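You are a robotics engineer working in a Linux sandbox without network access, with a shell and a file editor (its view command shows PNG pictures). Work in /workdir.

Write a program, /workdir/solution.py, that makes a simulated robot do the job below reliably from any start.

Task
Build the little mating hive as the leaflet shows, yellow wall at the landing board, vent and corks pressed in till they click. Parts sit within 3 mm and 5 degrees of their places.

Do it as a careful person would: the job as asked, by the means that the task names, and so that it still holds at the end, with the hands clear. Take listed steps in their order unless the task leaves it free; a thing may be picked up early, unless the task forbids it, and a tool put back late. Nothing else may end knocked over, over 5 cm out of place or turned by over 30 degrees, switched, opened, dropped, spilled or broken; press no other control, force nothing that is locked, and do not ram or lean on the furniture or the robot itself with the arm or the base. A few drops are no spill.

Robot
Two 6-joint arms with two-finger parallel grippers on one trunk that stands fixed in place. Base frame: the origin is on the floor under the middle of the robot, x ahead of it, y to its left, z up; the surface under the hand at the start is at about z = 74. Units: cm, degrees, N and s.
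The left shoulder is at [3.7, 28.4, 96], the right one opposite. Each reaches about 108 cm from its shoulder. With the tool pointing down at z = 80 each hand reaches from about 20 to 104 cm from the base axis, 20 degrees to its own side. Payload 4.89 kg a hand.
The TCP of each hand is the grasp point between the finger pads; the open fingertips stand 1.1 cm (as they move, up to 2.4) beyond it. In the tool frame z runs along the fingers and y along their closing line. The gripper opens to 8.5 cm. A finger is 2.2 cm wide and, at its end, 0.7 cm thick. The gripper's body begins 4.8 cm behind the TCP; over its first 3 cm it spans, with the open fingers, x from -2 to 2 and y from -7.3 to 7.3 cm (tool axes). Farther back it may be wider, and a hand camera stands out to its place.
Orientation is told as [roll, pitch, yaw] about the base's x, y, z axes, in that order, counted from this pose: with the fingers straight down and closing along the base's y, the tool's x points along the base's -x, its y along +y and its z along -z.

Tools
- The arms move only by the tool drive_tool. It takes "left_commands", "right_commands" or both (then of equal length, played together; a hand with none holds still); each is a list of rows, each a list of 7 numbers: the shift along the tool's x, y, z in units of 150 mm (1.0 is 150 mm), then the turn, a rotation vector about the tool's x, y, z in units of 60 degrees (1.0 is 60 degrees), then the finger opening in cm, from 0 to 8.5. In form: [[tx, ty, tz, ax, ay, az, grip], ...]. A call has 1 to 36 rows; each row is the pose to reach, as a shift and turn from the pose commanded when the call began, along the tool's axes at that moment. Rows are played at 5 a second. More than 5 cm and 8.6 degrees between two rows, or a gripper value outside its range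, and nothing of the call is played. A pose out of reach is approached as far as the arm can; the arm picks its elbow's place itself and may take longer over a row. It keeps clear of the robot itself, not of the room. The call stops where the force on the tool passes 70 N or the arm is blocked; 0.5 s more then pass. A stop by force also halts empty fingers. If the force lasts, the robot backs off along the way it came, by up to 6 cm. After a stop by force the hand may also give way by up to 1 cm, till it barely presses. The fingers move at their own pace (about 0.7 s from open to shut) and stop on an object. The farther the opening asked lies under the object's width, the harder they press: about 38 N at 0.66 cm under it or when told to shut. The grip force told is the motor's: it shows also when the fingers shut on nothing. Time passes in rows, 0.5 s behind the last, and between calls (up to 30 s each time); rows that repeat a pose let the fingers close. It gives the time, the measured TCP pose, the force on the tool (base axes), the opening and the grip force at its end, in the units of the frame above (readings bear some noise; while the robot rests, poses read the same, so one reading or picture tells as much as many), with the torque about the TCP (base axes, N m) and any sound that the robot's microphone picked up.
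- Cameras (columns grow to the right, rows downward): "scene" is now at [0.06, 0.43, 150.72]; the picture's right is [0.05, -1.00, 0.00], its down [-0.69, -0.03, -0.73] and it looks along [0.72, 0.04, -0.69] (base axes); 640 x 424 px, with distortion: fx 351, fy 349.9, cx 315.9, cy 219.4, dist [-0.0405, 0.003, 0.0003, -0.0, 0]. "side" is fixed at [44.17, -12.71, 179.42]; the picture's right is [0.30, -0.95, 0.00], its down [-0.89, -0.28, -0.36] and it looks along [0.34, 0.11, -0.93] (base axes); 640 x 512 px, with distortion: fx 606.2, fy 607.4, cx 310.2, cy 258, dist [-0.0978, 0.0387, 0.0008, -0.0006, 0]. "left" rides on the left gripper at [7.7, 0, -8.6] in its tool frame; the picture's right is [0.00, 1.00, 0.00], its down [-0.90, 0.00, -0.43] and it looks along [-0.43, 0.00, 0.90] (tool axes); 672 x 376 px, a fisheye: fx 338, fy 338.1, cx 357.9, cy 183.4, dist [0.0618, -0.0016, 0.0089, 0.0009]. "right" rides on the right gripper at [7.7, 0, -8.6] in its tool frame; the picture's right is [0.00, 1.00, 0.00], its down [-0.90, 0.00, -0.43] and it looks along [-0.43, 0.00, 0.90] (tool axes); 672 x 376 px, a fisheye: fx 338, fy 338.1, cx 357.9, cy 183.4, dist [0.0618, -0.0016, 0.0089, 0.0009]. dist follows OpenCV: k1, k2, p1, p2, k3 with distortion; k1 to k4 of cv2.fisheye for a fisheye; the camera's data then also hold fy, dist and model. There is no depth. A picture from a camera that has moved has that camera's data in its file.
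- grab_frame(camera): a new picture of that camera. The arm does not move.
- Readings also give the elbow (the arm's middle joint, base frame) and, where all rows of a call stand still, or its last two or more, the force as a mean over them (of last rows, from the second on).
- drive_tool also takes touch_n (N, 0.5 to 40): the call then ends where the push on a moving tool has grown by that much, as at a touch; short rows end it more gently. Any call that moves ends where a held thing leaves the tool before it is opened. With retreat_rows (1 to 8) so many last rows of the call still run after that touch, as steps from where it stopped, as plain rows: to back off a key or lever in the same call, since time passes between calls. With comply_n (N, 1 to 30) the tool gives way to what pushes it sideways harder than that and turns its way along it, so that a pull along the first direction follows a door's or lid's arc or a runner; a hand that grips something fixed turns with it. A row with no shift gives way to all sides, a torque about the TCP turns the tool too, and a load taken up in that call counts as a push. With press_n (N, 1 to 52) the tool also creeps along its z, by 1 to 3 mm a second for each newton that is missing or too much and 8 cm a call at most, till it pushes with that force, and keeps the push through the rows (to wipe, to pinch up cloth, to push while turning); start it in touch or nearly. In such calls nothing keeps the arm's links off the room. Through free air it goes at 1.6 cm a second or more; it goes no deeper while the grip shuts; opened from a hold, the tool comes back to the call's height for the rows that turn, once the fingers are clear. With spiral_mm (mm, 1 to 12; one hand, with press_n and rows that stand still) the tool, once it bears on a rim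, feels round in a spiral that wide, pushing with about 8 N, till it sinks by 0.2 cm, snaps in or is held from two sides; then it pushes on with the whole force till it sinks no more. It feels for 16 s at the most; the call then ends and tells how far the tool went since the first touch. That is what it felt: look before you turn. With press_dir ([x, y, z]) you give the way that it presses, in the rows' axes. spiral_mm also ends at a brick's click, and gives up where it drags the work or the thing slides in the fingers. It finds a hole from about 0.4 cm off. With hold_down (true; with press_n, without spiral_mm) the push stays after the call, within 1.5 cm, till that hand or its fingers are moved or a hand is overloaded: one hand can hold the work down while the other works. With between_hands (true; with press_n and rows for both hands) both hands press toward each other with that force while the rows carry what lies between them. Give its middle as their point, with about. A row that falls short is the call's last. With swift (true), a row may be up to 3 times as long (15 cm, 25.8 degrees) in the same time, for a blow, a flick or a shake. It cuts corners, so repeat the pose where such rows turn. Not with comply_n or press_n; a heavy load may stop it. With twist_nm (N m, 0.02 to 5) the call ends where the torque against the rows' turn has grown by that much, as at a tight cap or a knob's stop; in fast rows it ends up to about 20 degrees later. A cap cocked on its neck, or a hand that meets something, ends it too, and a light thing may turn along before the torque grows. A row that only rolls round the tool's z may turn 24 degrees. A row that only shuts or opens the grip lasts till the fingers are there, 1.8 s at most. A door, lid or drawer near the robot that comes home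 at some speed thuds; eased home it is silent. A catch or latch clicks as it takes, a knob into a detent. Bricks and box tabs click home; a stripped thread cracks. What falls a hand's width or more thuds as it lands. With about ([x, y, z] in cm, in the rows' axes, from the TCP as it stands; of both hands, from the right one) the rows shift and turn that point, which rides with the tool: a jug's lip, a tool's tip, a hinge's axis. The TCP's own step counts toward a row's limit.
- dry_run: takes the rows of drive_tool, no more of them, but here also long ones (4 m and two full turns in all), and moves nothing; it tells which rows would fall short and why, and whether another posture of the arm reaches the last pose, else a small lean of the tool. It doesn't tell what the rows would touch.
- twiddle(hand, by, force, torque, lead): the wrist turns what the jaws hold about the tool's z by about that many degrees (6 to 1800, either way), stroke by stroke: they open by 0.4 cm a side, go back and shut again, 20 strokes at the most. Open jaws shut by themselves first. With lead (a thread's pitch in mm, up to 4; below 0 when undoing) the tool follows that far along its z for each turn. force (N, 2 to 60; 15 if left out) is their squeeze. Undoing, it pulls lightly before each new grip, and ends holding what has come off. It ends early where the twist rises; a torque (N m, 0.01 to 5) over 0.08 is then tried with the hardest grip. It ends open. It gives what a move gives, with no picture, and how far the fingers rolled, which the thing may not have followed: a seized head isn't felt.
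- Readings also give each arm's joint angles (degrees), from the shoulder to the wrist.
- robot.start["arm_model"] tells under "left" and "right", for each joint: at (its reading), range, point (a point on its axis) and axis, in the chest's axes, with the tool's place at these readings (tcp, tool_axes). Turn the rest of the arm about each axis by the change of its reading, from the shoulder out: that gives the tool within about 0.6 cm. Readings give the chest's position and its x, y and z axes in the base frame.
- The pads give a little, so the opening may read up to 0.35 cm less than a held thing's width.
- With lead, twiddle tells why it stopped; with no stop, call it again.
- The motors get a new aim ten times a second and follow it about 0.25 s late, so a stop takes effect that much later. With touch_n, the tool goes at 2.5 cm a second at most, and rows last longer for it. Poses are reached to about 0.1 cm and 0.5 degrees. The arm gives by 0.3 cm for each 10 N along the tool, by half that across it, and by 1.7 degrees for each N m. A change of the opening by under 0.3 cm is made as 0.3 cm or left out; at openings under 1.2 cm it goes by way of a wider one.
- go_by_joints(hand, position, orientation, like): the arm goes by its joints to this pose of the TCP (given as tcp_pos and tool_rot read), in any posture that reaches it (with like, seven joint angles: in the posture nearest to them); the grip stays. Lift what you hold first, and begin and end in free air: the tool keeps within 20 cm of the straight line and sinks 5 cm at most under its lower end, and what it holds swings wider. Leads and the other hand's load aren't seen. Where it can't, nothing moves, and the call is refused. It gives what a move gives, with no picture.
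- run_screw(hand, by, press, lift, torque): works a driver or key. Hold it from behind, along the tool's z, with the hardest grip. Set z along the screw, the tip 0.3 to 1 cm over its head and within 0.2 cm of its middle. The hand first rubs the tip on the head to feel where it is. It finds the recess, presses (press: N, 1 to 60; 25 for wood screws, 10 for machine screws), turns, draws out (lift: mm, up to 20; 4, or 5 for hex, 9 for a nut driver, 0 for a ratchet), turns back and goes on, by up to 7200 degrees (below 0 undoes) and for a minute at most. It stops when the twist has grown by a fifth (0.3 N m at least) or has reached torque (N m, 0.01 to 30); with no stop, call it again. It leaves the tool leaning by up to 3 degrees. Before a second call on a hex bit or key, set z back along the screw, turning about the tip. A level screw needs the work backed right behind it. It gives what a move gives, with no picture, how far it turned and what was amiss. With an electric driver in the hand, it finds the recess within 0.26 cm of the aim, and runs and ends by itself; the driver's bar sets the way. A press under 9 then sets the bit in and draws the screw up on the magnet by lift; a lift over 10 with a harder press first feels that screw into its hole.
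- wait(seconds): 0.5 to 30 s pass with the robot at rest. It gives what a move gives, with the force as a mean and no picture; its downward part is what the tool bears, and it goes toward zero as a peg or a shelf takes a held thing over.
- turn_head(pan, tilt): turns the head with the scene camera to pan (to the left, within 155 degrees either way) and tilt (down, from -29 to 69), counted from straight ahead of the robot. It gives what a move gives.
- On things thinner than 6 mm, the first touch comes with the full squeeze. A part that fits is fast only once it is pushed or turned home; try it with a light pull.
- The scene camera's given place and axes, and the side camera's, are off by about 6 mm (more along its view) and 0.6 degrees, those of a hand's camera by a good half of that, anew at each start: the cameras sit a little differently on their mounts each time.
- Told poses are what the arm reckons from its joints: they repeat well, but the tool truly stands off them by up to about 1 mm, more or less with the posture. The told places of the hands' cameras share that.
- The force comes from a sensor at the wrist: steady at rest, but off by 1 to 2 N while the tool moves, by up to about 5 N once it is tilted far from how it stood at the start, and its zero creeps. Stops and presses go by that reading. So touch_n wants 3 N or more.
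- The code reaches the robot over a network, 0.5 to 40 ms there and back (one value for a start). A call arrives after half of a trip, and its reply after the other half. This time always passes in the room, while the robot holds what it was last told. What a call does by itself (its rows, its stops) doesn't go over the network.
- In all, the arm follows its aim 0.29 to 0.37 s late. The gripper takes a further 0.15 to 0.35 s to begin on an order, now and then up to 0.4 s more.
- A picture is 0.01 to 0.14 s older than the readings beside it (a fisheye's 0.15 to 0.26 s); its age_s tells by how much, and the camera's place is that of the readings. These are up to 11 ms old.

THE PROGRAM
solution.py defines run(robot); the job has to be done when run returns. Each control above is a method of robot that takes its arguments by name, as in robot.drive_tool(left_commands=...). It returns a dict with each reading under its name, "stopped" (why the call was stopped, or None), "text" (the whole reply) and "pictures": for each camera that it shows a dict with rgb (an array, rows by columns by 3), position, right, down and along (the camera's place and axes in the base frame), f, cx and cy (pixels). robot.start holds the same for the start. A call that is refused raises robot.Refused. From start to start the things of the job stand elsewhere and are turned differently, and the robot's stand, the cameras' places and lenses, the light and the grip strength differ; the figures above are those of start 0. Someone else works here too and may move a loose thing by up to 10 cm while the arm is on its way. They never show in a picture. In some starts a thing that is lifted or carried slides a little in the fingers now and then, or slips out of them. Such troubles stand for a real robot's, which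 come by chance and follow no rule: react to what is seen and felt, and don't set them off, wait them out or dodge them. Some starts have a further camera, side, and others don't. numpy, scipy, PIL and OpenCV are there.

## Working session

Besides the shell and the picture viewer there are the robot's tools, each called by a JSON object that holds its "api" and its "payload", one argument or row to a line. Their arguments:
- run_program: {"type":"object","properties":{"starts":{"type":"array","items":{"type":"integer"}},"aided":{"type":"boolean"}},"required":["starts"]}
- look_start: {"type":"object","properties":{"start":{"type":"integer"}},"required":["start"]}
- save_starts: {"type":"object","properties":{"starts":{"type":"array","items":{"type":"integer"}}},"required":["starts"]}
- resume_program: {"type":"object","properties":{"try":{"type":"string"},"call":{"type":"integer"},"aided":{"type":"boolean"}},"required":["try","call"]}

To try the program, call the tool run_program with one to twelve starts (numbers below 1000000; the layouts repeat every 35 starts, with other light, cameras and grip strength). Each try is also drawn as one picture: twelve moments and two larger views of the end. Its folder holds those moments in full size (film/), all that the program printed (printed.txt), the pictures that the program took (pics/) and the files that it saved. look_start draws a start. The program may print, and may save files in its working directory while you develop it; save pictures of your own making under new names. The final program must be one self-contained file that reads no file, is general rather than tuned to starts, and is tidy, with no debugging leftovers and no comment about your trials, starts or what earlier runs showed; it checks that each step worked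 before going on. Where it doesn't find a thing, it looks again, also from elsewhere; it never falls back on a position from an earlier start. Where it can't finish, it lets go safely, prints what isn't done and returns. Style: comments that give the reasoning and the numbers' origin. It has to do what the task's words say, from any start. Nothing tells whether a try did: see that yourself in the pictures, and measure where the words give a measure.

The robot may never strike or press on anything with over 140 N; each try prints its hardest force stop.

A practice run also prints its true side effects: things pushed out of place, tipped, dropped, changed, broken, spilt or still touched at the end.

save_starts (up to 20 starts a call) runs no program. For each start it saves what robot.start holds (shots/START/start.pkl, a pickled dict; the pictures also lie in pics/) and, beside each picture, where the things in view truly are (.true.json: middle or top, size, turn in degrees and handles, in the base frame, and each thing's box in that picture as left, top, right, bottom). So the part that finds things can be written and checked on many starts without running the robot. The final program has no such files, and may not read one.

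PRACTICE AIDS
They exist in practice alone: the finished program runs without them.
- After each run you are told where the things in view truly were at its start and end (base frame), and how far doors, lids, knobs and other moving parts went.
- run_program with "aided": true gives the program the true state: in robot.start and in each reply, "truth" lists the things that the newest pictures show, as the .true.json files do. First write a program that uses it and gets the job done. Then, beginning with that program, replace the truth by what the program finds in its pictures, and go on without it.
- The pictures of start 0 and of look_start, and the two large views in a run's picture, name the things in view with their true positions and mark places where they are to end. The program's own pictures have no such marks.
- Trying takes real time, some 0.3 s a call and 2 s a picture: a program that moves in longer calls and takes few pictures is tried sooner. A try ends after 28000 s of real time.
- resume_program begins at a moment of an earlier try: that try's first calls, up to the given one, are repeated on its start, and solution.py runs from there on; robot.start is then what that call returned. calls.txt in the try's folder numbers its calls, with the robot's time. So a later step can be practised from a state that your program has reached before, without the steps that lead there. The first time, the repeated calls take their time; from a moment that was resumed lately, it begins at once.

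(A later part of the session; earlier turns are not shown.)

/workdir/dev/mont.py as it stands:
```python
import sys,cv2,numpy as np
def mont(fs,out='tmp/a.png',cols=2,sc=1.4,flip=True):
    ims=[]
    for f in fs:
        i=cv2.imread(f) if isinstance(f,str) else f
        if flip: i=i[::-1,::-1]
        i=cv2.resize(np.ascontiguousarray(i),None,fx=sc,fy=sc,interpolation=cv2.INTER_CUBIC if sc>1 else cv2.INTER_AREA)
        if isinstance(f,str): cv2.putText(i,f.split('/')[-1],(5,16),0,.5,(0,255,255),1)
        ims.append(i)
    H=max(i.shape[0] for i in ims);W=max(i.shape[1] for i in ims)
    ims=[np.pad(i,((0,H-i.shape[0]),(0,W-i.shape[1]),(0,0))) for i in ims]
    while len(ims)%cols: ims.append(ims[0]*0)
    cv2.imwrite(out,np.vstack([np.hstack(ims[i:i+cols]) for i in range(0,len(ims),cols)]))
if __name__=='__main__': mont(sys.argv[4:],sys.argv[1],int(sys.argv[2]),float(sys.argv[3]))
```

```bash
cd /workdir && sed -n 1,330p src/80_job.py
```

```text
# ---------------------------------------------------------------- the job

# Where the hand cameras look from (x, y, tool yaw, tilt): first over the whole table from 42 cm up,
# then, if a part is still missing, from the sides into the gaps between the tall parts.
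OUTLOOKS = {'left': [(56, 22, 0, 0), (70, 22, 0, 12), (70, 52, 0, 12), (56, 52, 0, 0)],
            'right': [(56, -8, 0, 0), (70, -8, 0, 12), (70, -38, 0, 12), (56, -38, 0, 0)]}
SIDE_LOOKS = {'left': [(80, 45, -70, 5), (78, 22, -50, 10), (78, 30, 50, 10)],
              'right': [(80, -42, 70, 5), (78, -20, 50, 10), (78, -30, -50, 10)]}
GUIDES = {'gate': ['yellow wall'], 'excluder': ['yellow wall', 'white wall'], 'frame': ['yellow wall', 'white wall']}
SAG = 3.0                                   # how far a part may slide down the pads before it is out of them
SMALL = 'vent', 'cork', 'gate', 'feeder'    # these could bounce or roll off the table, so they are carried low and slowly
SNAP_FITS = 'vent', 'cork'
DRAG_FORCE = 8                              # several times any flat part's weight, so that the pads' friction wins
SNAP_FORCE = 50                             # push fits take up to 45 N
# The steps by which an end that bears is slid across its slot: as wide as the slots' play, to 3 mm either way.
PROBES = 0.1 * np.diff([0, 1, -1, -2, 0, 2, 3, 1, -1, -3, -1, 1, 0])


class Builder:
    def __init__(self, robot):
        self.robot = robot
        self.arms = {side: Arm(robot, side) for side in SIDES}
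        self.bench = Bench()
        self.hive, self.built = None, 0
        self.astray = []                    # parts that are not where they were thought to be

    # ------------------------------------------------------------ moving about

    def held(self, arm):
        return next((part for part in self.bench.parts if part.arm is arm), None)

    def other(self, arm):
        return self.arms['left' if arm.side == 'right' else 'right']

    def obstacles(self, arm):
        """All that an arm has to keep clear of, with the other hand and its load."""
        other = self.other(arm)
        return joined([self.bench.obstacles(), arm_solids(other.side, other.aim, other.gap),
                       *(moved(other.aim, part.solids()) for part in self.bench.parts if part.arm is other)])

    def way(self, arm, goal, gap):
        load = self.held(arm)
        return route(arm.side, arm.aim, goal, gap, load.solids() if load else joined([]), self.obstacles(arm), SAG if load else 0)

    def travel(self, arm, goal, opening=None):
        gap = max(arm.gap, opening or 0)
        for _ in range(4):                  # the fingers open only where they have room
            if gap > arm.gap + 0.3 and clearance(arm_solids(arm.side, arm.aim, gap), self.bench.obstacles()) < 0.5:
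                arm.rise(2.5)
        for _ in range(4):
            if (rows := self.way(arm, goal, gap)) is not None:
                return arm.sweep(rows or [goal], opening)
            # A tilted hand may first have to get out from under something.
            back = arm.aim @ frame(z=-3)
            if arm.holding or spare_reach(arm.side, back) < 0 or clearance(arm_solids(arm.side, back, arm.gap), self.obstacles(arm)) < 0.3:
                break
            arm.sweep([back])
        raise Trouble('no free way for the %s arm' % arm.side)

    def bring_over(self, arm, goal):
        """Carries the held part to over a pose: where the reach allows, so high that a part which slid is still clear."""
        part = self.held(arm)
        if part.name in SMALL and (rows := skim(arm.side, arm.aim, goal, arm.gap, part.solids(), self.obstacles(arm))):
            arm.sweep(rows)
        self.travel(arm, next((pose for height in (SAG - 0.5, SAG / 2)
                               if spare_reach(arm.side, pose := raised(goal, height)) > 0.5), goal))

    def park(self, arm):
        if norm(between(arm.aim, PARKED[arm.side])) > 1:
            self.travel(arm, PARKED[arm.side])

    def use(self, side):
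        """Gives the table to one arm."""
        self.park(self.other(self.arms[side]))
        return self.arms[side]

    # ------------------------------------------------------------ looking

    def look(self, arm):
        return View(arm, self.robot.grab_frame(camera=arm.side)['pictures'][arm.side], self.arms.values())

    def watch(self, arm):
        """Brings the other hand's camera beside the held part, as the holding hand sees a wall only edge on.

        Gives the arms that can now take a picture of the part, the holding one first.
        """
        part, other, sign = self.held(arm), self.other(arm), 1 if arm.side == 'left' else -1
        pose, middle = arm.aim @ part.pose, carry(arm.aim, part.middle())
        outward = unit(middle[:2] - SHOULDER[:2] * [1, sign])
        swept = joined([arm_solids(arm.side, raised(arm.aim, height), arm.gap) for height in (5, 0, -7, -14)])
        spots = []
        for yaw, distance in itertools.product(range(-120, 121, 15), (30, 36, 42)):
            eye = carry(frame(*middle, yaw), distance * np.array([-0.88, 0, 0.47]))
            spot = tool(*eye, yaw, 30) @ frame(*-EYE)
            # The spot has to lie well to one side of the holding arm, and out of that hand's way up and down.
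            if (sign * (eye - middle)[:2] @ [outward[1], -outward[0]] > 18 and spare_reach(other.side, spot) > 1
                    and clearance(arm_solids(other.side, spot, 8.5), swept, 5) > 4):
                face_on = min(0.65, abs(pose[:3, 1] @ unit(eye - middle)))
                spots.append((distance / 100 + abs(yaw - 40 * sign) / 300 - face_on, spot))
        for _, spot in sorted(spots, key=lambda option: option[0])[:5]:
            if self.way(other, spot, 8.5) is not None:
                self.travel(other, spot, 8.5)
                return [arm, other]
        return [arm]

    def look_from(self, outlooks):
        views = []
        for side, spots in outlooks.items():
            for x, y, yaw, tilt in spots:
                arm, pose = self.use(side), tool(x, y, TABLE + 42, yaw, tilt) @ frame(*-EYE)
                if spare_reach(side, pose) > 0 and self.way(arm, pose, 8.5) is not None:
                    self.travel(arm, pose, 8.5)
                    views.append(self.look(arm))
        return views

    def look_round(self, point):
        """Views of one place from several sides, by the arm that stands nearer to it."""
        side = 'left' if point[1] > 0 else 'right'
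        # With a tilt of 5 degrees the camera looks at what lies 24 cm ahead of it.
        spots = [(*carry(frame(*point, yaw=yaw), [-ahead, 0, 0])[:2], yaw, 5)
                 for yaw, ahead in ((0, 30), (-45, 20), (45, 20), (0, 10))]
        return self.look_from({side: spots})

    def look_close(self, point):
        """Views of one place from near by and from up to four sides, as far apart as the reach allows."""
        views, yaws = [], []
        for side in sorted(SIDES, key=lambda side: norm(point - SHOULDER * [1, 1 if side == 'left' else -1, 1])):
            for yaw, distance in itertools.product((0, 90, -90, 170, 45, -45, 135, -135), (24, 32)):
                # The camera looks down at 55 degrees, with the point 10 degrees off its axis, clear of the fingers.
                spot = tool(*carry(frame(*point, yaw), distance * np.array([-0.57, 0, 0.82])), yaw, 20) @ frame(*-EYE)
                if (len(views) < 4 and all(abs(wrap(yaw - other)) > 40 for other in yaws) and spare_reach(side, spot) > 0.5
                        and clearance(arm_solids(side, spot, 8.5), self.bench.obstacles()) > 2 and spot[2, 3] > point[2] + 9
                        and self.way(self.use(side), spot, 8.5) is not None):
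                    self.travel(self.arms[side], spot, 8.5)
                    views.append(self.look(self.arms[side]))
                    yaws.append(yaw)
            if len(views) > 2:
                break
        return views

    def survey(self):
        self.bench = Bench()
        views, fingers = self.look_from(OUTLOOKS), []
        for arm in self.arms.values():
            own = [view for view in views if view.arm is arm]
            if not own:
                raise Trouble('the %s arm cannot look over the table' % arm.side)
            arm.cast = find_cast(own)
            fingers.append(find_mount(arm, own))
        self.bench.take_stock(views, fingers)
        if self.bench.missing():
            self.bench.take_stock(views + self.look_from(SIDE_LOOKS), fingers)
        if self.bench.missing():
            raise Trouble('not found: ' + ', '.join(self.bench.missing()))
        self.hive = self.bench.named('floor')[0]
        TRACE('surveyed', self)

    def sight(self, views, part, spread=None):
        """Corrects a standing part's pose by pictures.  False if it doesn't show there; then the pose stays.

        A wide search finds some edges anywhere, so it has to find more of them than a fit on the spot.
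        """
        before = part.pose
        self.bench.follow(views, part, spread)
        TRACE('sight', self, views, part, before)
        seen = part.support > (0.3 if norm(part.middle() - carry(before, part.shape.middle)) < 0.3 else 0.42)
        part.pose = part.pose if seen else before
        return seen

    def confirm(self, views, part, spread=None):
        if not self.sight(views, part, spread):
            self.astray.append(part)
            raise Trouble('the %s is not where it should be' % part.name)

    def look_at_hive(self, arms, covered):
        """Measures the hive with the first arm's camera, unless the roof covers it, and makes the second picture agree."""
        views = [self.look(arm) for arm in arms]
        if views[covered:]:
            self.confirm([views[covered]], self.hive)
            fit(views[1:], {self.hive: EXACT}, self.bench.scenery, views[1:])
            TRACE('agree', self, [view.mount for view in views[1:]], self.hive.support)
        return views

    def refind(self, part, views, low, high):
        """Looks for a part within an area, and at the best guesses from near by.  True if it shows."""
        def guesses(views, low, high, *more):
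            return self.bench.guesses(part, views, (np.maximum(low, AREA[0]), np.minimum(high, AREA[1])), [*places, *more])

        places = [part.home] + [self.hive.pose @ seat for name, seat in STEPS[self.built:][:1] if name == part.name]
        for guess in distinct(guesses(views, low, high), 3.0)[:2]:
            TRACE('guess', self, guess)
            if guess.support > 0.3:
                # Only a large part that stands upright is sure from afar.
                if guess.support < 0.55 or guess.fallen() or part.shape.round:
                    self.bench.parts.append(guess)
                    close, middle, reach = self.look_close(guess.middle()), guess.middle()[:2], part.shape.radius + 3
                    self.bench.parts.remove(guess)
                    TRACE('close', self, close, part, guess, views)
                    guess = guesses(close if len(close) > 2 else close + views, middle - reach, middle + reach, guess.pose)[0]
                    TRACE('guess', self, guess)
                if guess.support > 0.4:
                    part.pose = guess.pose
                    return True
        return False

    def search(self, part):
        """Finds a part that was moved or has fallen: round its last place first, then all over the table."""
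        if part in self.bench.parts:
            self.bench.parts.remove(part)
        point = part.middle()[:2]
        views = self.look_round(point)
        TRACE('views', self, views, part)
        if not (views and self.refind(part, views, point - 22, point + 22)):
            views += self.look_from(OUTLOOKS)
            tiles = sorted(np.array(list(itertools.product((70, 95), range(-55, 71, 25)))), key=lambda tile: norm(tile - point))
            if not any(self.refind(part, views, tile - 22, tile + 22) for tile in tiles):
                raise Trouble('cannot find the ' + part.name)
        self.bench.parts.append(part)
        self.astray.remove(part)
        self.check_on([other for other in self.bench.parts if other is not part and norm(other.middle()[:2] - point) < 20], views)

    def check_on(self, parts, views):
        """Notes those parts as astray that should show well in some views and don't."""
        for part in parts:
            if not self.sight(views, part) and part.hits > 60 * part.support and part not in self.astray:
                self.astray.append(part)

    def recheck(self):
        """After a trouble of unknown cause: looks whether everything still stands where it stood."""
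        views = self.look_from(OUTLOOKS)
        self.check_on(self.bench.parts, views)
        if not self.astray:
            self.bench.map_table(self.bench.chart(views))

    # ------------------------------------------------------------ taking a part

    def plan(self, part, target, hover, but=()):
        return best_plan(part, target, hover, self.bench.obstacles([part, *but]))

    def take(self, part, plan):
        """Takes a part as planned and lifts it clear."""
        arm, grip = self.use(plan.side), plan.grip
        TRACE('plan', self, part, plan)
        self.travel(arm, grip.backed(part.pose @ grip.pose, 5), grip.opening)
        for _ in range(2):
            self.confirm([self.look(arm)], part)
            pose = part.pose @ grip.pose
            arm.line_up(grip.backed(pose, 5))
            if arm.move(pose, step=0.5, touch_n=4) or norm(between(arm.pose, pose)[:3]) < 0.25:
                if arm.grasp(grip.width):
                    part.home = part.home if part.fallen() else part.pose
                    part.arm, part.grip, part.pose = arm, grip, inverse(grip.pose)
                    arm.rise(3 if isinstance(grip, Pinch) else lift_for(part))
                    return arm
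                arm.release(grip.opening)
            arm.sweep(line(arm.side, arm.aim, grip.backed(pose, 5), 2.0))
        self.astray.append(part)
        raise Trouble('could not take the ' + part.name)

    def check_hold(self, views, part):
        """Measures how the part lies between the pads.  It slides and turns mostly in their plane.

        A wide search finds some edges anywhere, so it is believed only if it explains the pictures clearly better.
        """
        pads_plane, before = inverse(part.pose), part.pose

        def scenery(view, _):
            return self.bench.scenery(view, part)

        fit(views, {part: doubt(0.15, 0.03, 0.1, 0.15, 0.6, 0.15, about=pads_plane)}, scenery)
        TRACE('sight', self, views, part, before)
        for sunk, sizes, tries in ((0, (0.6, 0.03, 1.0, 0.15, 6, 0.15), 4000), (1.5, (1.2, 0.1, 1.8, 3, 22, 2), 30000)):
            guess = Part(part.name, before @ frame(z=-sunk), part.shape, part.arm)
            locate(views, guess, doubt(*sizes, about=pads_plane), scenery, tries)
            TRACE('slid', self, guess.support, between(before, guess.pose), _truth(part.name, guess.seen_from(views[0])))
            if guess.support > max(1.12 * part.support, 0.3):
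                part.pose, part.support = guess.pose, guess.support
            if part.support > 0.55:
                break
        if norm(between(inverse(part.grip.pose), part.pose)[3:]) > 7:
            raise Trouble('the %s has turned in the fingers' % part.name)

    # ------------------------------------------------------------ setting a part down

    def lower(self, arm, goal):
        """Goes straight down to the goal, slowly at the end.  Gives the height over it at which the hand was stopped."""
        rows, height = [], arm.aim[2, 3] - goal[2, 3]
        while height > -0.6:
            height -= 0.12 if height < 1.2 else 0.4
            rows.append(raised(goal, height))
        arm.play(rows, touch_n=3)
        arm.aim = raised(goal, arm.aim[2, 3] - goal[2, 3])
        return arm.pose[2, 3] - goal[2, 3]

    def feel_in(self, arm, seat, entries, drop=0, lean=np.eye(4)):
        """Lowers the held part into its seat, or to the drop's height over it.  True if it got there.

        The slots have no lead-in and half a millimetre of play, and a long part turns between the pads
        under 3 N at its end.  So at the entries it goes down in small steps and reads the force at rest.
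        Where it bears, the torque tells on which end; that end is slid to and fro across its slot
        and drawn off the slot's far side, until the push is gone.
        """
        part = self.held(arm)
        half, inward = part.shape.high[0], -1 if part.name == 'roof' else 1
        levels, end = [*entries, 0], drop or -0.6
        height = (arm.aim @ part.pose)[2, 3] - seat[2, 3]
        along, across, tries, wary = 0.0, np.zeros(2), np.zeros(2, int), 0

        def pose(over):
            return seat @ frame(along, across.mean(), over, np.degrees((across[1] - across[0]) / (2 * half))) @ lean @ inverse(part.pose)

        def load():
            arm.move(pose(height), rest=5)
            return np.r_[arm.force @ seat[:3, :3], 100 * arm.torque @ seat[:3, :3]]

        free = load()
        while height > end:
            clear_to = max([entry + 0.4 for entry in levels if entry - 0.5 < height] + [end])
            if height - clear_to > 0.2 and wary <= 0:
                # Once both ends are well in their slots, only friction can hold the part back.
                depth = min([entry - height for entry in levels if entry > height], default=-1)
                clear_to = max(clear_to, height - 2.2) if 0 < depth < 2.5 else clear_to
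                if arm.move(pose(clear_to), step=0.4, touch_n=3 if depth < 2.5 else 10):
                    height = clear_to
                else:
                    height, wary = (arm.pose @ part.pose)[2, 3] - seat[2, 3], 4
                    TRACE('touched', self, height)
                continue
```

```bash
cd /workdir && sed -n 330,640p src/80_job.py
```

```text
                continue
            height, wary = height - 0.15, wary - 1
            while (felt := load() - free)[2] > max(1.6, 14 / half):
                spot = (((arm.pose @ part.pose)[2, 3] - arm.pose[2, 3]) * felt[0] - felt[4]) / felt[2] / half
                TRACE('bears', self, height, felt, spot, along, across)
                if height < max(0.5, drop + 0.15):
                    return True
                ends = np.array([spot < 0.3, spot > -0.3])
                if tries[ends].max() == len(PROBES):
                    return False
                across[ends] += PROBES[tries[ends].max()]
                tries[ends] = tries[ends].max() + 1
                if height > levels[0] - 2.5:
                    along = np.clip(along + inward * 0.05 * (int(ends[0]) - int(ends[1])), -0.45, 0.45)
                wary = 4
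        return drop > 0

    def press_in(self, arm, goal):
        """Lowers a round part into its hole and presses it home.  True if it got into the hole."""
        arm.heard.clear()
        down = (goal[:3, :3].T @ [0, 0, -1]).tolist()
        # The plug is 0.6 cm long, and the catch takes 0.2 cm before its end.
        if self.lower(arm, goal) > 0.4:
            arm.play([arm.aim] * 3, press_n=12, press_dir=down, spiral_mm=5)
        TRACE('lowered', self, arm.pose[2, 3] - goal[2, 3])
        if arm.pose[2, 3] - goal[2, 3] > 0.45 and 'snap' not in arm.heard:
            return False
        arm.play([arm.aim] * 12, press_n=SNAP_FORCE, press_dir=down)
        TRACE('pressed', self, arm.pose[2, 3] - goal[2, 3], arm.force, arm.heard)
        return True

    def press_on(self, part):
        """Presses on top of a part with the shut fingers.  True if it clicks."""
        _, side, grip = min(takings(part, self.bench.obstacles([part])), key=lambda option: option[0], default=(0, None, None))
        if not side:
            raise Trouble('cannot reach the %s to press it' % part.name)
        # A tilted hand presses with the lower edge of its fingertips.
        arm, pose = self.use(side), part.pose @ grip.pose
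        pose[:3, 3] = carry(part.pose, [0, 0, part.shape.high[2]])
        pose = pose @ frame(x=np.sign(pose[2, 0].round(1)) * 1.0, z=-fingertip(0))
        self.travel(arm, raised(pose, 3), 0)
        arm.heard.clear()
        self.lower(arm, pose)
        arm.play([arm.aim] * 15, press_n=SNAP_FORCE + 2, press_dir=(pose[:3, :3].T @ [0, 0, -1]).tolist())
        arm.rise(5)
        return 'snap' in arm.heard

    def let_go(self, arm, place):
        part = self.held(arm)
        arm.release(part.grip.release)
        part.arm, part.pose = None, slid(place, arm.pose @ part.pose)
        arm.sweep(line(arm.side, arm.aim, part.grip.backed(arm.aim, 5), 2.0))

    def put(self, arm, place):
        """Sets the held part on the table, or into its rack."""
        part = self.held(arm)
        entry = RACKS[part.name][-1][1][2] if part.name in RACKS and place[2, 3] > TABLE + 0.2 else 0
        self.bring_over(self.use(arm.side), raised(place, max(3, entry + 1.6)) @ inverse(part.pose))
        self.check_hold([self.look(each) for each in self.watch(arm)], part)
        goal = place @ inverse(part.pose)
        arm.line_up(raised(goal, max(3, entry + 1.6)))
        if not (self.feel_in(arm, place, [entry]) if entry else self.lower(arm, goal) < 0.8):
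            arm.rise(3)
            raise Trouble('cannot set the %s down' % part.name)
        self.let_go(arm, place)
        if part.fallen():
            self.astray.append(part)
        else:
            self.confirm([self.look(arm)], part)

    def set_down(self, arm):
        """Sets the held part on a free place of the table, as upright as the hold allows."""
        part = self.held(arm)
        part.grip = copy.copy(part.grip)
        part.grip.pose = inverse(part.pose)
        self.use(arm.side)
        for place in itertools.islice(stands(self.bench, part, spare_places(self.bench, part), arm.side, part.grip), 0, 60, 4):
            if self.way(arm, raised(place, 3) @ part.grip.pose, arm.gap):
                TRACE('stand', self, place[:3, 3], place[:3, 2])
                return self.put(arm, place)
        raise Trouble('no room to set the %s down' % part.name)

    def shift(self, part, places):
        """Moves a part to the first of some free places on the table to which it can be brought."""
        for place in places:
            plan = self.plan(part, place, 3.0)
            if plan:
                return self.put(self.take(part, plan), place @ plan.turn)
        raise Trouble('no room to move the %s to' % part.name)

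    def clear_way(self, part, target, hover):
        """Sets aside the small things that keep the hand from bringing a part to a target."""
        loose = [other for other in self.bench.named(*MOVABLE) if other is not part]
        plan = None if self.plan(part, target, hover) else self.plan(part, target, hover, loose)
        if plan:
            needed = joined([solids(target, part.shape.boxes)] + [arm_solids(plan.side, pose @ plan.grip.pose, plan.grip.opening)
                                                                  for pose in (part.pose, target @ plan.turn)])
            for other in loose:
                if clearance(other.solids(), needed) < 1.5:
                    self.shift(other, spare_places(self.bench, other, needed[needed[:, 2] < TABLE + 20])[:60:4])

    # ------------------------------------------------------------ building

    def site_floor(self):
        """Step 1: sets the floor down where every part can be brought to it."""
        for site, in_way in building_sites(self.bench, STEPS[self.built:]):
            TRACE('site', self, site, in_way)
            stays = np.allclose(site, self.hive.pose)
            if stays or self.plan(self.hive, site, 3.0, self.bench.named(*MOVABLE)):
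                plate = solids(site, self.hive.shape.boxes)
                for part in in_way:
                    self.shift(part, spare_places(self.bench, part, plate)[:60:4])
                if not stays:
                    self.clear_way(self.hive, site, 3.0)
                    self.shift(self.hive, [site])
                return
        raise Trouble('no place for the hive within reach')

    def seat_pose(self, views, name, seat):
        """Where the seat is now.  Notches and rails go with their walls, which have 1 mm of play lengthwise."""
        slides = []
        for guide in GUIDES.get(name, []):
            nominal = self.hive.pose @ dict(STEPS)[guide]
            wall = Part(guide, nominal)
            fit(views, {wall: doubt(0.1, 0.03, 0.02, 0.1, 0.05, 0.1)}, self.bench.scenery, reaches=(3, 2, 1.5))
            slides.append(between(nominal, wall.pose)[:2])
        if not slides:
            return self.hive.pose @ seat
        skew = np.degrees((slides[0][0] - slides[-1][0]) / 11.4)
        return self.hive.pose @ shifted(seat, [*np.mean(slides, 0), 0]) @ frame(yaw=skew)

    def off_seat(self, part, seat):
        """How far a part is from a seat, as a share of the allowed 5 degrees and 3 mm (with 0.5 mm for the measure's error)."""
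        errors = [between(self.hive.pose @ seat @ turn, part.pose) for turn in turns(part.name)]
        return min(max(norm(error[:3]) / 0.35, norm(error[3:5 if part.shape.round else 6]) / 5) for error in errors)

    def bring(self, part, seat):
        """Takes a part for its seat.  If no arm reaches both, the part or else the hive is moved first."""
        target, hover = target_for(part.name, seat, self.hive), hover_for(part.name, seat)

        def onward(place):
            return any(plans(Part(part.name, place), target, hover, self.bench.obstacles([part])))

        self.clear_way(part, target, hover)
        plan = self.plan(part, target, hover)
        if not plan:
            if part.pose[2, 3] < TABLE + 0.2 and part.name not in ('crown board', 'roof'):
                self.shift(part, filter(onward, spare_places(self.bench, part)[:200:4]))
            else:
                self.site_floor()
            target = target_for(part.name, seat, self.hive)
            self.clear_way(part, target, hover)
            plan = self.plan(part, target, hover)
        if not plan:
            raise Trouble('no grip reaches both the %s and its place' % part.name)
        return self.take(part, plan), plan, raised(target @ plan.turn, hover)

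    def insert(self, part, seat):
        arm, plan, over = self.bring(part, seat)
        hover = hover_for(part.name, seat)
        for _ in range(3):
            self.bring_over(arm, over @ inverse(part.pose))
            lookers = self.watch(arm)
            views = self.look_at_hive(lookers, part.name == 'roof')
            self.check_hold(views, part)
            place = self.seat_pose(views, part.name, seat) @ plan.turn
            # Pads that stand over the gate's face would hold it off the wall, so it leans out and its foot finds the wall.
            lean = inverse(plan.turn) @ frame(y=0.05, roll=3) @ plan.turn if part.name == 'gate' else np.eye(4)
            goal = place @ lean @ inverse(part.pose)
            arm.line_up(raised(goal, hover))
            if (self.press_in(arm, goal) if part.name in SNAP_FITS else
                    self.feel_in(arm, place, [entry - seat[2, 3] for entry in ENTRIES[part.name]], plan.drop, lean)):
                break
            arm.rise(goal[2, 3] + hover - arm.aim[2, 3])
        else:
            raise Trouble('the %s does not go in' % part.name)
        part.clicked = 'snap' in arm.heard
        self.let_go(arm, place)
        views = self.look_at_hive(lookers, part.name == 'roof')
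        if part.name in SNAP_FITS and part.clicked:
            part.pose = self.hive.pose @ seat
        else:
            part.pose = self.hive.pose @ seat @ plan.turn
            self.confirm(views, part, doubt(0.4, 0.15, 0.03, 0.3, 0.3, 1))

    def build_in(self):
        """Does the leaflet's next step."""
        name, seat = STEPS[self.built]
        part = self.bench.nearest(name, self.hive.pose @ seat)
        if self.off_seat(part, seat) > 1:
            self.insert(part, seat)
        TRACE('off seat', self, self.off_seat(part, seat))
        if self.off_seat(part, seat) > 1:
            raise Trouble('the %s sits off its place' % name)
        if name in SNAP_FITS and not part.clicked and not self.press_on(part):
            raise Trouble('the %s does not click' % name)
        self.bench.parts.remove(part)
        self.hive.shape = self.hive.shape.plus(part.shape, seat)
        self.built += 1

    # ------------------------------------------------------------ after a trouble

    def empty_hands(self):
        """Puts down what a hand still holds: where it came from if it lies in the fingers as it did there, else on the table."""
        for arm in self.arms.values():
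            part = self.held(arm)
            if part and arm.holding:
                home = part.home @ inverse(part.pose)
                if (not isinstance(part.grip, Pinch) and spare_reach(arm.side, raised(home, 5)) > 0
                        and hand_room(arm.side, home, part.grip.release, self.bench.obstacles(), 6) > 0.06):
                    part.grip = Grip(inverse(part.pose), part.grip.width, part.grip.opening, part.grip.release, 0)
                    try:
                        self.put(arm, part.home)
                    except Trouble as trouble:
                        print(trouble)
            if part and part.arm and arm.holding:
                self.set_down(arm)
            elif part and part.arm:
                part.arm, part.pose = None, arm.pose @ part.pose
                self.bench.parts.remove(part)
                self.astray.append(part)

    def drag(self, part, side, opening, poses):
        """Slides a flat part along under the fingertips."""
        arm = self.use(side)
        TRACE('drag', self, side, poses[0][:3, 3], poses[-1][:3, 3])
        self.travel(arm, raised(poses[0], 4), opening)
        self.lower(arm, poses[0])
        part.pose = shifted(part.pose, poses[-1][:3, 3] - poses[0][:3, 3])
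        self.astray.append(part)
        for first in range(0, len(poses), 25):
            rows = [raised(pose, arm.aim[2, 3] - pose[2, 3]) for pose in poses[first:first + 25]]
            arm.play([arm.aim] * 4 + rows + rows[-1:] * 2, press_n=DRAG_FORCE)
        arm.rise(5)

    def right(self, part):
        """One move toward getting a fallen part back on its foot.  From a tight place it first has to get into the open."""
        plan = righting(self.bench, part)
        in_open = clearance(part.solids(), self.bench.standing([part])) > 0.5
        way = not plan and in_open and dragging(self.bench, part)
        plan = plan or not way and righting(self.bench, part, anyhow=True)
        if plan:
            part.pose = part.pose @ plan.turn
            self.set_down(self.take(part, plan))
        elif way := way or dragging(self.bench, part):
            self.drag(part, *way)
        else:
            raise Trouble('cannot get hold of the fallen ' + part.name)

    def recover(self):
        """Frees the hands, finds out how things stand and stands up what has fallen."""
        held = any(part.arm for part in self.bench.parts)
        self.empty_hands()
        if not self.astray and not held:
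            self.recheck()
        for _ in range(8):
            fallen = [part for part in self.bench.parts if part.fallen()]
            if self.astray:
                self.search(self.astray[0])
            elif fallen:
                self.right(max(fallen, key=lambda part: part.middle()[2]))
            else:
                return
        raise Trouble('things are still out of order')

    def persist(self, step):
        """Does a step, and after a trouble tries again."""
        for attempt in range(8):
            try:
                if attempt and self.hive:
                    self.recover()
                return step()
            except FAULTS as trouble:
                print(trouble)
                TRACE('TROUBLE', self, trouble)
        raise Trouble('gave up')

    def clear_off(self, arm):
        """Leaves a hand empty and out of the way.  What it still holds is lowered till it touches, and let go there."""
        if (part := self.held(arm)) and arm.holding:
            self.lower(arm, part.shape.on_table(arm.aim @ part.pose) @ inverse(part.pose))
            self.let_go(arm, arm.pose @ part.pose)
        self.park(arm)

    def build(self):
        if not self.hive:
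            self.persist(self.survey)
            self.persist(self.site_floor)
        while self.built < len(STEPS):
            TRACE('step', self, self.built, STEPS[self.built][0])
            self.persist(self.build_in)


def run(robot):
    builder = Builder(robot)
    for task in (builder.build, builder.empty_hands, *(functools.partial(builder.clear_off, arm) for arm in builder.arms.values())):
        try:
            task()
        except FAULTS as trouble:
            print(trouble)
    if builder.built < len(STEPS):
        print('Not built in:', ', '.join(name for name, _ in STEPS[builder.built:]))
```

```bash
cd /workdir && cat dev/lib.py dev/trace.py dev/x_skip.py dev/x_drop.py dev/build.py; ls dev; ls runs | tail -30
```

```text
import sys,glob,json,pickle,time
sys.path.insert(0,'/workdir/dev')
for _f in sorted(glob.glob('/workdir/src/*.py')): exec(compile(open(_f).read(),_f,'exec'),globals())
from mont import mont
np.set_printoptions(suppress=True,linewidth=200,precision=2)
class FakeArm:
    def __init__(s,side): s.side=side; s.mount=np.zeros(6)
def survey_views(run):
    log=pickle.load(open(f'/workdir/runs/{run}/log.pkl','rb')); fs=sorted(glob.glob(f'/workdir/runs/{run}/pics/*.png')); fs=[f for f in fs if '/000_' not in f]
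    arms={s:FakeArm(s) for s in('left','right')}; V=[]
    for (side,p,pose,gap,truth),f in zip(log,fs):
        a=arms[side]; a.pose=pose; a.gap=gap; p['rgb']=cv2.imread(f)[:,:,::-1].copy(); V.append(View(a,p))
    return V,arms
NAMES={'hive floor':('floor',0),'yellow front wall':('yellow wall',0),'white long wall':('white wall',0),'end wall':('end wall',90),'comb frame':('frame',90),'queen excluder':('excluder',90),'feeder tub':('feeder',90),'entrance gate':('gate',0),'crown board':('crown board',0),'hive roof':('roof',0),'vent insert':('vent',0),'cork stopper':('cork',0)}
def truth_parts(things):
    o=[]
    for t in things:
        n,dy=NAMES[t['name']]; T=frame(t['centre'][0],t['centre'][1],t['foot_top_z'][0],t['yaw']+dy)
        if n=='floor': T=T@frame(0,1.5,0)
        if n=='yellow wall': T=T@frame(0,.4,0)
        o.append(Part(n,T))
    return o
LAY=pickle.load(open('/workdir/tmp/lay.pkl','rb'))
def overlay(view,parts,z=2,scenery=None,extra=(),crop=False,col=(0,0,255)):
    im=cv2.resize(view.picture['rgb'][:,:,::-1],None,fx=z,fy=z,interpolation=cv2.INTER_CUBIC); U=[]
    for p in parts:
        e,w=visible_edges(view,p,scenery(view,p) if scenery else view.hands)
        for u in view.project(carry(p.seen_from(view),e[:,0])) if len(e) else []:
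            cv2.circle(im,tuple(np.round(((u+.5)*z-.5)*8).astype(int)),6,col,-1,cv2.LINE_AA,3); U.append(u)
    for T,bx in extra:
        for u in view.project(carry(T,Shape(bx).edges[:,0])): cv2.circle(im,tuple(np.round(((u+.5)*z-.5)*8).astype(int).clip(-99999,99999)),5,(0,255,0),-1,cv2.LINE_AA,3)
    if crop and U:
        U=np.array(U); a=np.maximum((U.min(0)-15)*z,0).astype(int); b=((U.max(0)+15)*z).astype(int); im=im[a[1]:b[1],a[0]:b[0]]
    return im
LOG=[]
def renewb(b):
    for p in b.parts:
        if p.name!='floor': p.shape=SHAPES[p.name]
        else: p.shape.middle,p.shape.radius=SHAPES['floor'].middle,SHAPES['floor'].radius
    if not hasattr(b,'front'): b.front=AREA[0][0]+CELL*np.median((b.margins>0)[(b.margins>0).any(1)].argmax(1))-.6; b.racks={p:solids(p.home,RACKS[p.name]) for p in b.racks}
    return b
def bench_for(s):
    import os
    for f in sorted(glob.glob(f'/workdir/runs/*_start{s}/surveyed.pkl'))[-1:]: return renewb(_load(f).bench)
    if os.path.exists(f'/workdir/tmp/bench{s}.pkl'):
        B=pickle.load(open(f'/workdir/tmp/bench{s}.pkl','rb'))
        for p in B.parts: p.home,p.grip,p.clicked=p.pose,None,False
        return renewb(B)
    B=Bench(); B.parts=truth_parts(LAY[s]); g=B.named('gate')[0].pose[:2,3]-[65.2,-9]
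    for p in B.parts:
        if p.name in RACKS: B.racks[p]=solids(p.pose,RACKS[p.name])
    c=np.stack(np.meshgrid(*(np.arange(a,b,CELL) for a,b in zip(*AREA))),-1)
    B.margins=np.clip(np.minimum(c[...,0]-56.9-g[0],54+g[1]-c[...,1]),0,None)
    B.foreign=solids(np.eye(4),[box(100+g[0],112,-1+g[1],35+g[1],74,102),box(99+g[0],112,-70+g[1],-35+g[1],74,102)])
    rng=np.random.default_rng(s)
    while 1:
        p=Part('cork',frame(rng.uniform(61,72)+g[0],rng.uniform(-20,35)+g[1],74))
        if clearance(p.solids(),B.standing(),5)>4: B.parts.append(p); B.front=56.9+g[0]; return B
_t=open('/workdir/dev/trace.py').read(); exec(_t[:_t.index('_run=run')],globals())
def TRACE(*a): pass
def fixview(view,B=None):
    view.image=cv2.GaussianBlur(view.picture['rgb'].astype(np.float32),(0,0),0.6)
    if not hasattr(view,'tools'): view.tools={view.arm:view.tool}; view.hands=solids(view.tool,hand_boxes(view.gap)[:-1]); view.mount=np.zeros(6)
    view.tool=view.tools[view.arm]; return view
def loadv(f,many=False):
    B,views,part,before=_load(f); views=[fixview(v) for v in (views if isinstance(views,list) else [views])]
    return B,views if many else views[0],part,before
def run_views(run,first=0,last=9999,gap=8.53):
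    """Views from a run's pics folder (tool pose from the camera's told pose)."""
    import re
    s=int(run.split('start')[-1]); arms={k:FakeArm(k) for k in SIDES}; nom={}; V=[]
    def pic(f):
        p=json.load(open(f)); p['rgb']=cv2.imread(f[:-4]+'png')[:,:,::-1].copy(); return p
    ck=sorted(glob.glob(f'/workdir/runs/{run}/ck*.pkl'))
    for k,a in arms.items():
        a.pose,a.gap=np.eye(4),gap; t=View(a,pic(f'/workdir/runs/{run}/pics/000_{k}.json'),[a]).told
        st=pickle.load(open(f'/workdir/shots/{s}/start.pkl','rb')); r=st[k+'_tool_rot']
        nom[k]=inverse(frame(*st[k+'_tcp_pos'],r[2],r[1],r[0])@DOWN)@t
    for f in sorted(glob.glob(f'/workdir/runs/{run}/pics/*.json')):
        n,k=re.search(r'(\d+)_(\w+)\.json',f).groups()
        if int(n)>max(first,0) and int(n)<=last and k in arms:
            a=arms[k]; a.pose=View(a,pic(f),[a]).told@inverse(nom[k]); v=View(a,pic(f),[a]); v.tool=a.pose; v.n=int(n); V.append(v)
    return V,arms
import time as _time, pickle as _pickle, traceback as _tb, io as _io
np.set_printoptions(suppress=True,linewidth=200,precision=2)
LOG=[]; _N=[0]; _T0=_time.time(); _CALLS=[0]; _TRUTH=[None]
def _w(*a):
    with open('log.txt','a') as f: print('%3d'%_CALLS[0],*a,file=f)
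def _p(T): return '(%.2f %.2f %.2f y%.1f)'%(*T[:3,3],heading(T))
_CL=('Builder','Arm','Bench','Part','Shape','View','Grip','Plan','Pinch')
class _P(_pickle.Pickler):
    def persistent_id(s,o):
        if isinstance(o,type) and o.__name__ in _CL: return ('class',o.__name__)
        if isinstance(o,_Robot): return ('robot',)
        if isinstance(o,Shape):
            for k,v in SHAPES.items():
                if v is o: return ('shape',k)
        if isinstance(o,np.ndarray) and o.ndim==3 and o.shape[0]>300 and o.shape[2]==3 and o.shape[1]>300:
            return ('png',cv2.imencode('.png',o)[1].tobytes()) if o.dtype==np.uint8 else ('none',)
def _load(f,robot=None):
    class U(_pickle.Unpickler):
        def persistent_load(s,p):
            return {'class':lambda:globals()[p[1]],'robot':lambda:robot,'shape':lambda:SHAPES[p[1]],'none':lambda:None,
                    'png':lambda:cv2.imdecode(np.frombuffer(p[1],np.uint8),1)}[p[0]]()
    return U(open(f,'rb')).load()
def _dump(o,f):
    with open(f,'wb') as h: _P(h).dump(o)
_NAMES={'floor':'hive floor','yellow wall':'yellow front wall','white wall':'white long wall','end wall':'end wall','frame':'comb frame','excluder':'queen excluder','feeder':'feeder tub','gate':'entrance gate','crown board':'crown board','roof':'hive roof','vent':'vent insert','cork':'cork stopper'}
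def _truth(name,T):
    th=_TRUTH[0]
    if not th: return ''
    th=th['things'] if isinstance(th,dict) else th
    sh=SHAPES[name]; c=carry(T,(sh.low+sh.high)/2)
    if name=='floor': c=carry(T,[0,-1.5,6.9])
    ts=[t for t in th if t.get('name')==_NAMES[name]]
    if not ts: return 'no truth'
    t=min(ts,key=lambda t:norm(np.array(t['centre'])-c))
    return 'TRUE-est %s yaw %.1f tilt %s (est %.1f) z %s'%(T[:3,:3].T@(np.array(t['centre'])-c),(t['yaw']-heading(T)+45)%90-45,t.get('tilt'),np.degrees(np.arccos(min(1,T[2,2]))),t['foot_top_z'])
def TRACE(kind,B,*a):
    if kind=='sight':
        views,part,before=a; view=views[0]; _N[0]+=1
        _w('  sight#%d'%_CALLS[0],part.name,'held' if part.arm else '','sup %.2f hits %d'%(part.support,part.hits)+' +'*(len(views)>1),between(before,part.pose),_truth(part.name,part.seen_from(view)))
        _dump((B,views,part,before),'v%03d_%s.pkl'%(_CALLS[0],part.name.replace(' ','_')))
    elif kind=='surveyed': _dump(B,'surveyed.pkl'); _w('SURVEY',[x.mount for x in B.arms.values()],['%s %.2f'%(p.name[:4],p.support) for p in B.bench.parts])
    elif kind=='off seat':
        th=_TRUTH[0]; th=th and (th['things'] if isinstance(th,dict) else th); name,seat=STEPS[B.built]; e=''
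        fl=[t for t in th or [] if t['name']=='hive floor']; ts=[t for t in th or [] if t['name']==_NAMES[name]]
        if fl and ts:
            F=frame(*fl[0]['centre'],fl[0]['yaw'])@frame(0,1.5,-6.9); sh=SHAPES[name]; c=carry(seat,(sh.low+sh.high)/2)
            t=min(ts,key=lambda t:norm(carry(inverse(F),t['centre'])-c)); e='TRUE %s yaw %.1f tilt %s'%(carry(inverse(F),t['centre'])-c,(t['yaw']-fl[0]['yaw']+45)%90-45,t.get('tilt'))
        _w('   off seat %.2f'%a[0],name,e)
    elif kind=='guess': g=a[0]; _w('  guess',g.name,g.middle(),'up',g.pose[:3,2],'sup %.2f hits %d'%(g.support,g.hits),_truth(g.name,g.pose))
    elif kind=='close': _dump((B,*a,_TRUTH[0]),'close%03d.pkl'%_CALLS[0])
    elif kind=='views': _dump((B,*a),'views%03d.pkl'%_CALLS[0])
    elif kind=='step': _dump(B,'ck%03d.pkl'%_CALLS[0]); _w('STEP',*a,'t=%.0f'%(_time.time()-_T0))
    elif kind=='plan':
        part,plan=a; g=plan.grip.pose
        _w('PLAN',part.name,_p(part.pose),plan.side,'grip',g[:3,3],'tilt %.0f'%np.degrees(np.arcsin(g[2,0])) if type(plan.grip) is Grip else 'PINCH w%.1f along %s close %s; world along %s'%(plan.grip.width,g[:3,2],g[:3,1],(part.pose@g)[:3,2]),'drop',plan.drop,'cost %.1f'%plan.cost)
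    elif kind=='site': _w('SITE',_p(a[0]),[p.name for p in a[1]])
    elif kind=='TROUBLE' and not isinstance(a[0],Trouble): _w('TROUBLE',_tb.format_exc())
    elif kind=='text': _w('  ',[l for l in a[0].text.split('\n') if not any(k in l for k in('tcp_pos','joint','elbow','chest','head','torque','rot')) and not l.startswith('left_' if a[0].side=='right' else 'right_')])
    else: _w('  ',kind,*[round(float(x),2) if isinstance(x,(float,np.floating)) else x for x in a])
class _Robot:
    def __init__(s,r): s.r=r; s.start=r.start; s.Refused=r.Refused
    def __getattr__(s,k):
        def call(**kw):
            _CALLS[0]+=1; out=getattr(s.r,k)(**kw)
            if out.get('truth'): _TRUTH[0]=out['truth']
            with open('replies.txt','a') as f: print(_CALLS[0],k,{a:(len(b) if 'commands' in a else b) for a,b in kw.items()},out['text'].replace('\n',' | '),file=f)
            snd=[l for l in out['text'].split('\n') if any(w in l.lower() for w in('sound','click','thud','heard'))]
            if snd: _w('   SOUND',[x[:160] for x in snd])
            if out.get('stopped') and 'changed by' not in str(out['stopped']): _w('   STOP',out['stopped'])
            return out
        return call
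_run=run; _Builder=Builder
def run(robot):
    global Builder
    robot=_Robot(robot)
    if RESUME:
        B=_load(RESUME,robot); _CALLS[0]=int(RESUME[-7:-4]) if RESUME[-8]=='k' else int(RESUME[-8:-4])
        _Builder.__new__=lambda cls,*a: B if a and a[0] is robot else object.__new__(cls)
        _Builder.__init__=lambda s,r: None
    try: _run(robot)
    except Exception: _w(_tb.format_exc()); print(_tb.format_exc()[-600:])
    _w('END t=%.0f'%(_time.time()-_T0))
# dev only: drop settings; a part whose recovery fails is skipped
DROP_P=0.45; DROP_RANGE=(9,36); DROP_NAMES=[n for n in SHAPES if n!='floor']
def _persist(s,step):
    same=0; last=None
    for attempt in range(8):
        try:
            if attempt and s.hive: s.recover()
            return step()
        except FAULTS as t:
            TRACE('TROUBLE',s,t); same=same+1 if str(t)==last else 0; last=str(t)
            if 'cannot find' in last or same>=(1 if 'cannot get' in last else 2): break
    name,seat=STEPS[s.built]; _w('NOTE SKIPPED',name)
    if step!=s.build_in or name in('yellow wall','white wall','crown board'): raise Trouble('gave up')
    s.empty_hands(); bad=[p for p in s.bench.parts if p.fallen() or p in s.astray]
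    if not bad and not s.astray: bad=[s.bench.nearest(name,s.hive.pose@seat)]
    for p in bad: s.bench.parts.remove(p); s.bench.racks[object()]=p.solids()
    s.astray.clear(); s.built+=1
Builder.persist=_persist
# dev only: lets the held part go after 6..16 cm of carry. DROP_P: chance per take, DROP_NAMES: parts, DROP_MAX per part
DROP_P=globals().get('DROP_P',0.4); DROP_NAMES=globals().get('DROP_NAMES'); DROP_MAX=globals().get('DROP_MAX',1); DROP_RANGE=globals().get('DROP_RANGE',(6,16))
_rng=np.random.default_rng(int(_time.time()*1000)%100000); _grasp0,_play0,_take0=Arm.grasp,Arm.play,Builder.take; _DUE={}; _CUR=[None]; _DONE={}
def _take(s,part,plan):
    _CUR[0]=part; return _take0(s,part,plan)
def _grasp(s,width):
    ok=_grasp0(s,width); p=_CUR[0]; _DUE.pop(s.side,None)
    if ok and (not DROP_NAMES or p.name in DROP_NAMES) and _DONE.get(id(p),0)<DROP_MAX:
        _DONE[id(p)]=_DONE.get(id(p),0)+1
        if _rng.random()<DROP_P: _DUE[s.side]=_rng.uniform(*DROP_RANGE)
    return ok
def _play(s,poses,opening=None,**o):
    if s.holding and s.side in _DUE and not o:
        run=np.cumsum(norm(np.diff([p[:3,3] for p in [s.aim,*poses]],axis=0)))
        if run[-1]>_DUE[s.side]:
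            k=int(np.argmax(run>_DUE[s.side])); w=s.holding; s.holding=0.0; _w('INDUCED DROP',_CUR[0].name,'due %.1f'%_DUE.pop(s.side))
            use=poses[:k+3]; use+=[use[-1]]*(k+5-len(use))
            rows=[between(s.aim,p) for p in use]
            cmd=[[*map(float,r[:3]/15),*map(float,r[3:]/60),0.0 if i<k else min(8.5,w+.8)] for i,r in enumerate(rows)]
            s.note(s.robot.drive_tool(**{s.side+'_commands':cmd})); s.aim=s.pose if s.stopped else use[-1]
            _play0(s,[s.aim],0)
            if s.gap>w-.35: s.holding=s.gap; _w('  still held'); return _play0(s,line(s.side,s.aim,poses[-1],2.0))
            raise Trouble('the part slipped out of the %s hand'%s.side)
        _DUE[s.side]-=run[-1]
    return _play0(s,poses,opening,**o)
Builder.take,Arm.grasp,Arm.play=_take,_grasp,_play
"""dev: concatenates src/*.py (and optionally dev tails; a .pkl argument is a checkpoint to resume) into solution.py"""
import sys,glob,os
def source(*args):
    ck=[os.path.abspath(a) for a in args if a.endswith('.pkl')]; tails=[a for a in args if a.endswith('.py')]
    s=''.join(open(f).read() for f in sorted(glob.glob('/workdir/src/*.py')))
    if tails: return s+'\n\nRESUME=%r\n'%(ck[0] if ck else None)+''.join('\n\n'+open(t).read() for t in tails)
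    return ''.join(l for l in s.splitlines(True) if not l.strip().startswith(('TRACE(','LOG.append(')))
if __name__=='__main__':
    s=source(*sys.argv[1:]); compile(s,'solution.py','exec'); open('/workdir/solution.py','w').write(s); print(len(s.splitlines()),'lines')
ba.py
build.py
cam.py
dimfit.py
drop.py
ed.py
errs.py
evalfind.py
evalright.py
evalsight.py
evalsurvey.py
faces.py
lib.py
mont.py
mot0.py
rect.py
rep.py
sim.py
simfall.py
sum.py
sumd.py
trace.py
x_collect.py
x_drop.py
x_reach.py
x_skip.py
x_slide.py
016_start16
016_start21
016_start24
016_start25
017_start16
017_start21
017_start24
017_start25
018_start26
018_start27
018_start28
018_start29
019_start10
019_start16
019_start24
019_start27
019_start30
019_start31
019_start32
019_start34
019_start4
019_start8
020_start107
020_start108
020_start109
020_start110
020_start111
020_start112
020_start114
020_start116
```

```bash
cd /workdir && cat dev/evalfind.py dev/sumd.py dev/sum.py; cp -r src tmp/src_020post
```

```text
"""Runs Bench.guesses on saved search views: evalfind.py run:NNN ..."""
from lib import *
import lib,re
def renew(B,part=None):
    for p in [*B.bench.parts,*([part] if part else [])]:
        if p.name!='floor': p.shape=SHAPES[p.name]
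        else: p.shape.middle,p.shape.radius=SHAPES['floor'].middle,SHAPES['floor'].radius
    if not hasattr(B.bench,'front'): B.bench.front=AREA[0][0]+CELL*np.median((B.bench.margins>0)[(B.bench.margins>0).any(1)].argmax(1))-.6; B.bench.racks={p:solids(p.home,RACKS[p.name]) for p in B.bench.racks}
def load(spec):
    run,n=spec.split(':')[:2]; D=lib._load(f'runs/{run}/views{int(n):03d}.pkl'); B,views,part=D[:3]
    views=[fixview(v) for v in views]; renew(B,part)
    return B,views,part,(D[3] if len(D)>3 else None)
def tilt(T): return np.degrees(np.arccos(np.clip(T[2,2],-1,1)))
if __name__=='__main__':
  ims=[]
  for spec in sys.argv[1:]:
    B,views,part,th=load(spec); t=time.time(); c=part.pose[:2,3]
    G=B.bench.guesses(part,views,(c-22,c+22),[part.home])
    print(spec,part.name,len(views),'t %.0f'%(time.time()-t),[(x['centre'],x['tilt']) for x in th or [] if x['name']==lib._NAMES[part.name]])
    for p in G[:4]: print('    sup %.2f hits %3d merit %.1f'%(p.support,p.hits,p.merit()),p.middle(),'tilt %.0f'%tilt(p.pose))
    ims.append(np.hstack([cv2.resize(overlay(v,G[:1],z=3,scenery=B.bench.scenery,crop=True),(300,240)) for v in (views*4)[:4]]))
  cv2.imwrite('tmp/g1.png',np.vstack(ims))
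"""dev: one line per drop: sumd.py RUN"""
import sys,glob,re
for d in sorted(glob.glob('/workdir/runs/%s_*'%sys.argv[1]),key=lambda d:int(d.split('start')[-1].split('_')[0])):
    L=open(d+'/log.txt').read().split('\n'); print('==',d.split('/')[-1],L[-2]); cur=[]
    def flush():
        if any(not c.startswith(('g','ok')) for c in cur[1:]): print('  ',*cur)
    for l in L:
        n=l.split()[0] if l.strip() else ''
        if 'STEP' in l: flush(); cur=[n+' '+' '.join(l.split()[3:-1])+':']
        elif 'INDUCED' in l: cur.append('DROP@'+n)
        elif 'PLAN' in l: cur.append('P@'+n if 'PINCH' in l else 'g')
        elif ' guess ' in l:
            m=re.search(r'sup ([\d.]+).*TRUE-est \[(.*?)\].*tilt (\d+) \(est ([\d.]+)',l)
            if m: e=sum(float(x)**2 for x in m[2].split())**.5; cur.append('[s%s e%.1f %s/%.0f]'%(m[1],e,m[3],float(m[4])))
            else: cur.append('[s%s ?]'%re.search(r'sup ([\d.]+)',l)[1])
        elif ' drag ' in l: cur.append('DRAG@'+n)
        elif 'TROUBLE' in l and not (cur and cur[-1].startswith('DROP')): cur.append('<%s %s>'%(n,l.split('TROUBLE')[1].strip()[:45]))
        elif 'SKIPPED' in l: cur.append('**SKIPPED**')
        elif 'STOP' in l and 'left the tool' not in l: cur.append('<%s %s>'%(n,l.split('STOP')[1][:70]))
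        elif 'off seat' in l and float(l.split()[3])<1: cur.append('ok')
    flush()
import sys,glob,re
for d in sorted(glob.glob('/workdir/runs/%s_*'%sys.argv[1]),key=lambda d:int(d.split('start')[-1].split('_')[0])):
    try: L=open(d+'/log.txt').read().split('\n')
    except FileNotFoundError: print(d,'no log'); continue
    print('==',d.split('/')[-1],[l for l in L if 'STEP' in l][-1:],L[-2])
    step=''; nb=0; last=''
    for l in L:
        if 'STEP' in l: 
            if nb>5: print('    many probes',step,nb)
            step=' '.join(l.split()[2:-1]); nb=0
        if 'PLAN' in l: last=l.split('PLAN')[1].split('(')[0]
        if 'bears' in l: nb+=1
        if any(k in l for k in('TROUBLE','Traceback','Error','thud','found','tried','NOTE')) or ('STOP' in l): print('  ',last,re.sub(r' +',' ',l)[:170])
        m=re.search(r'off seat ([\d.]+)',l)
        if m and float(m[1])>.7: print('  ',step,l.strip())
```

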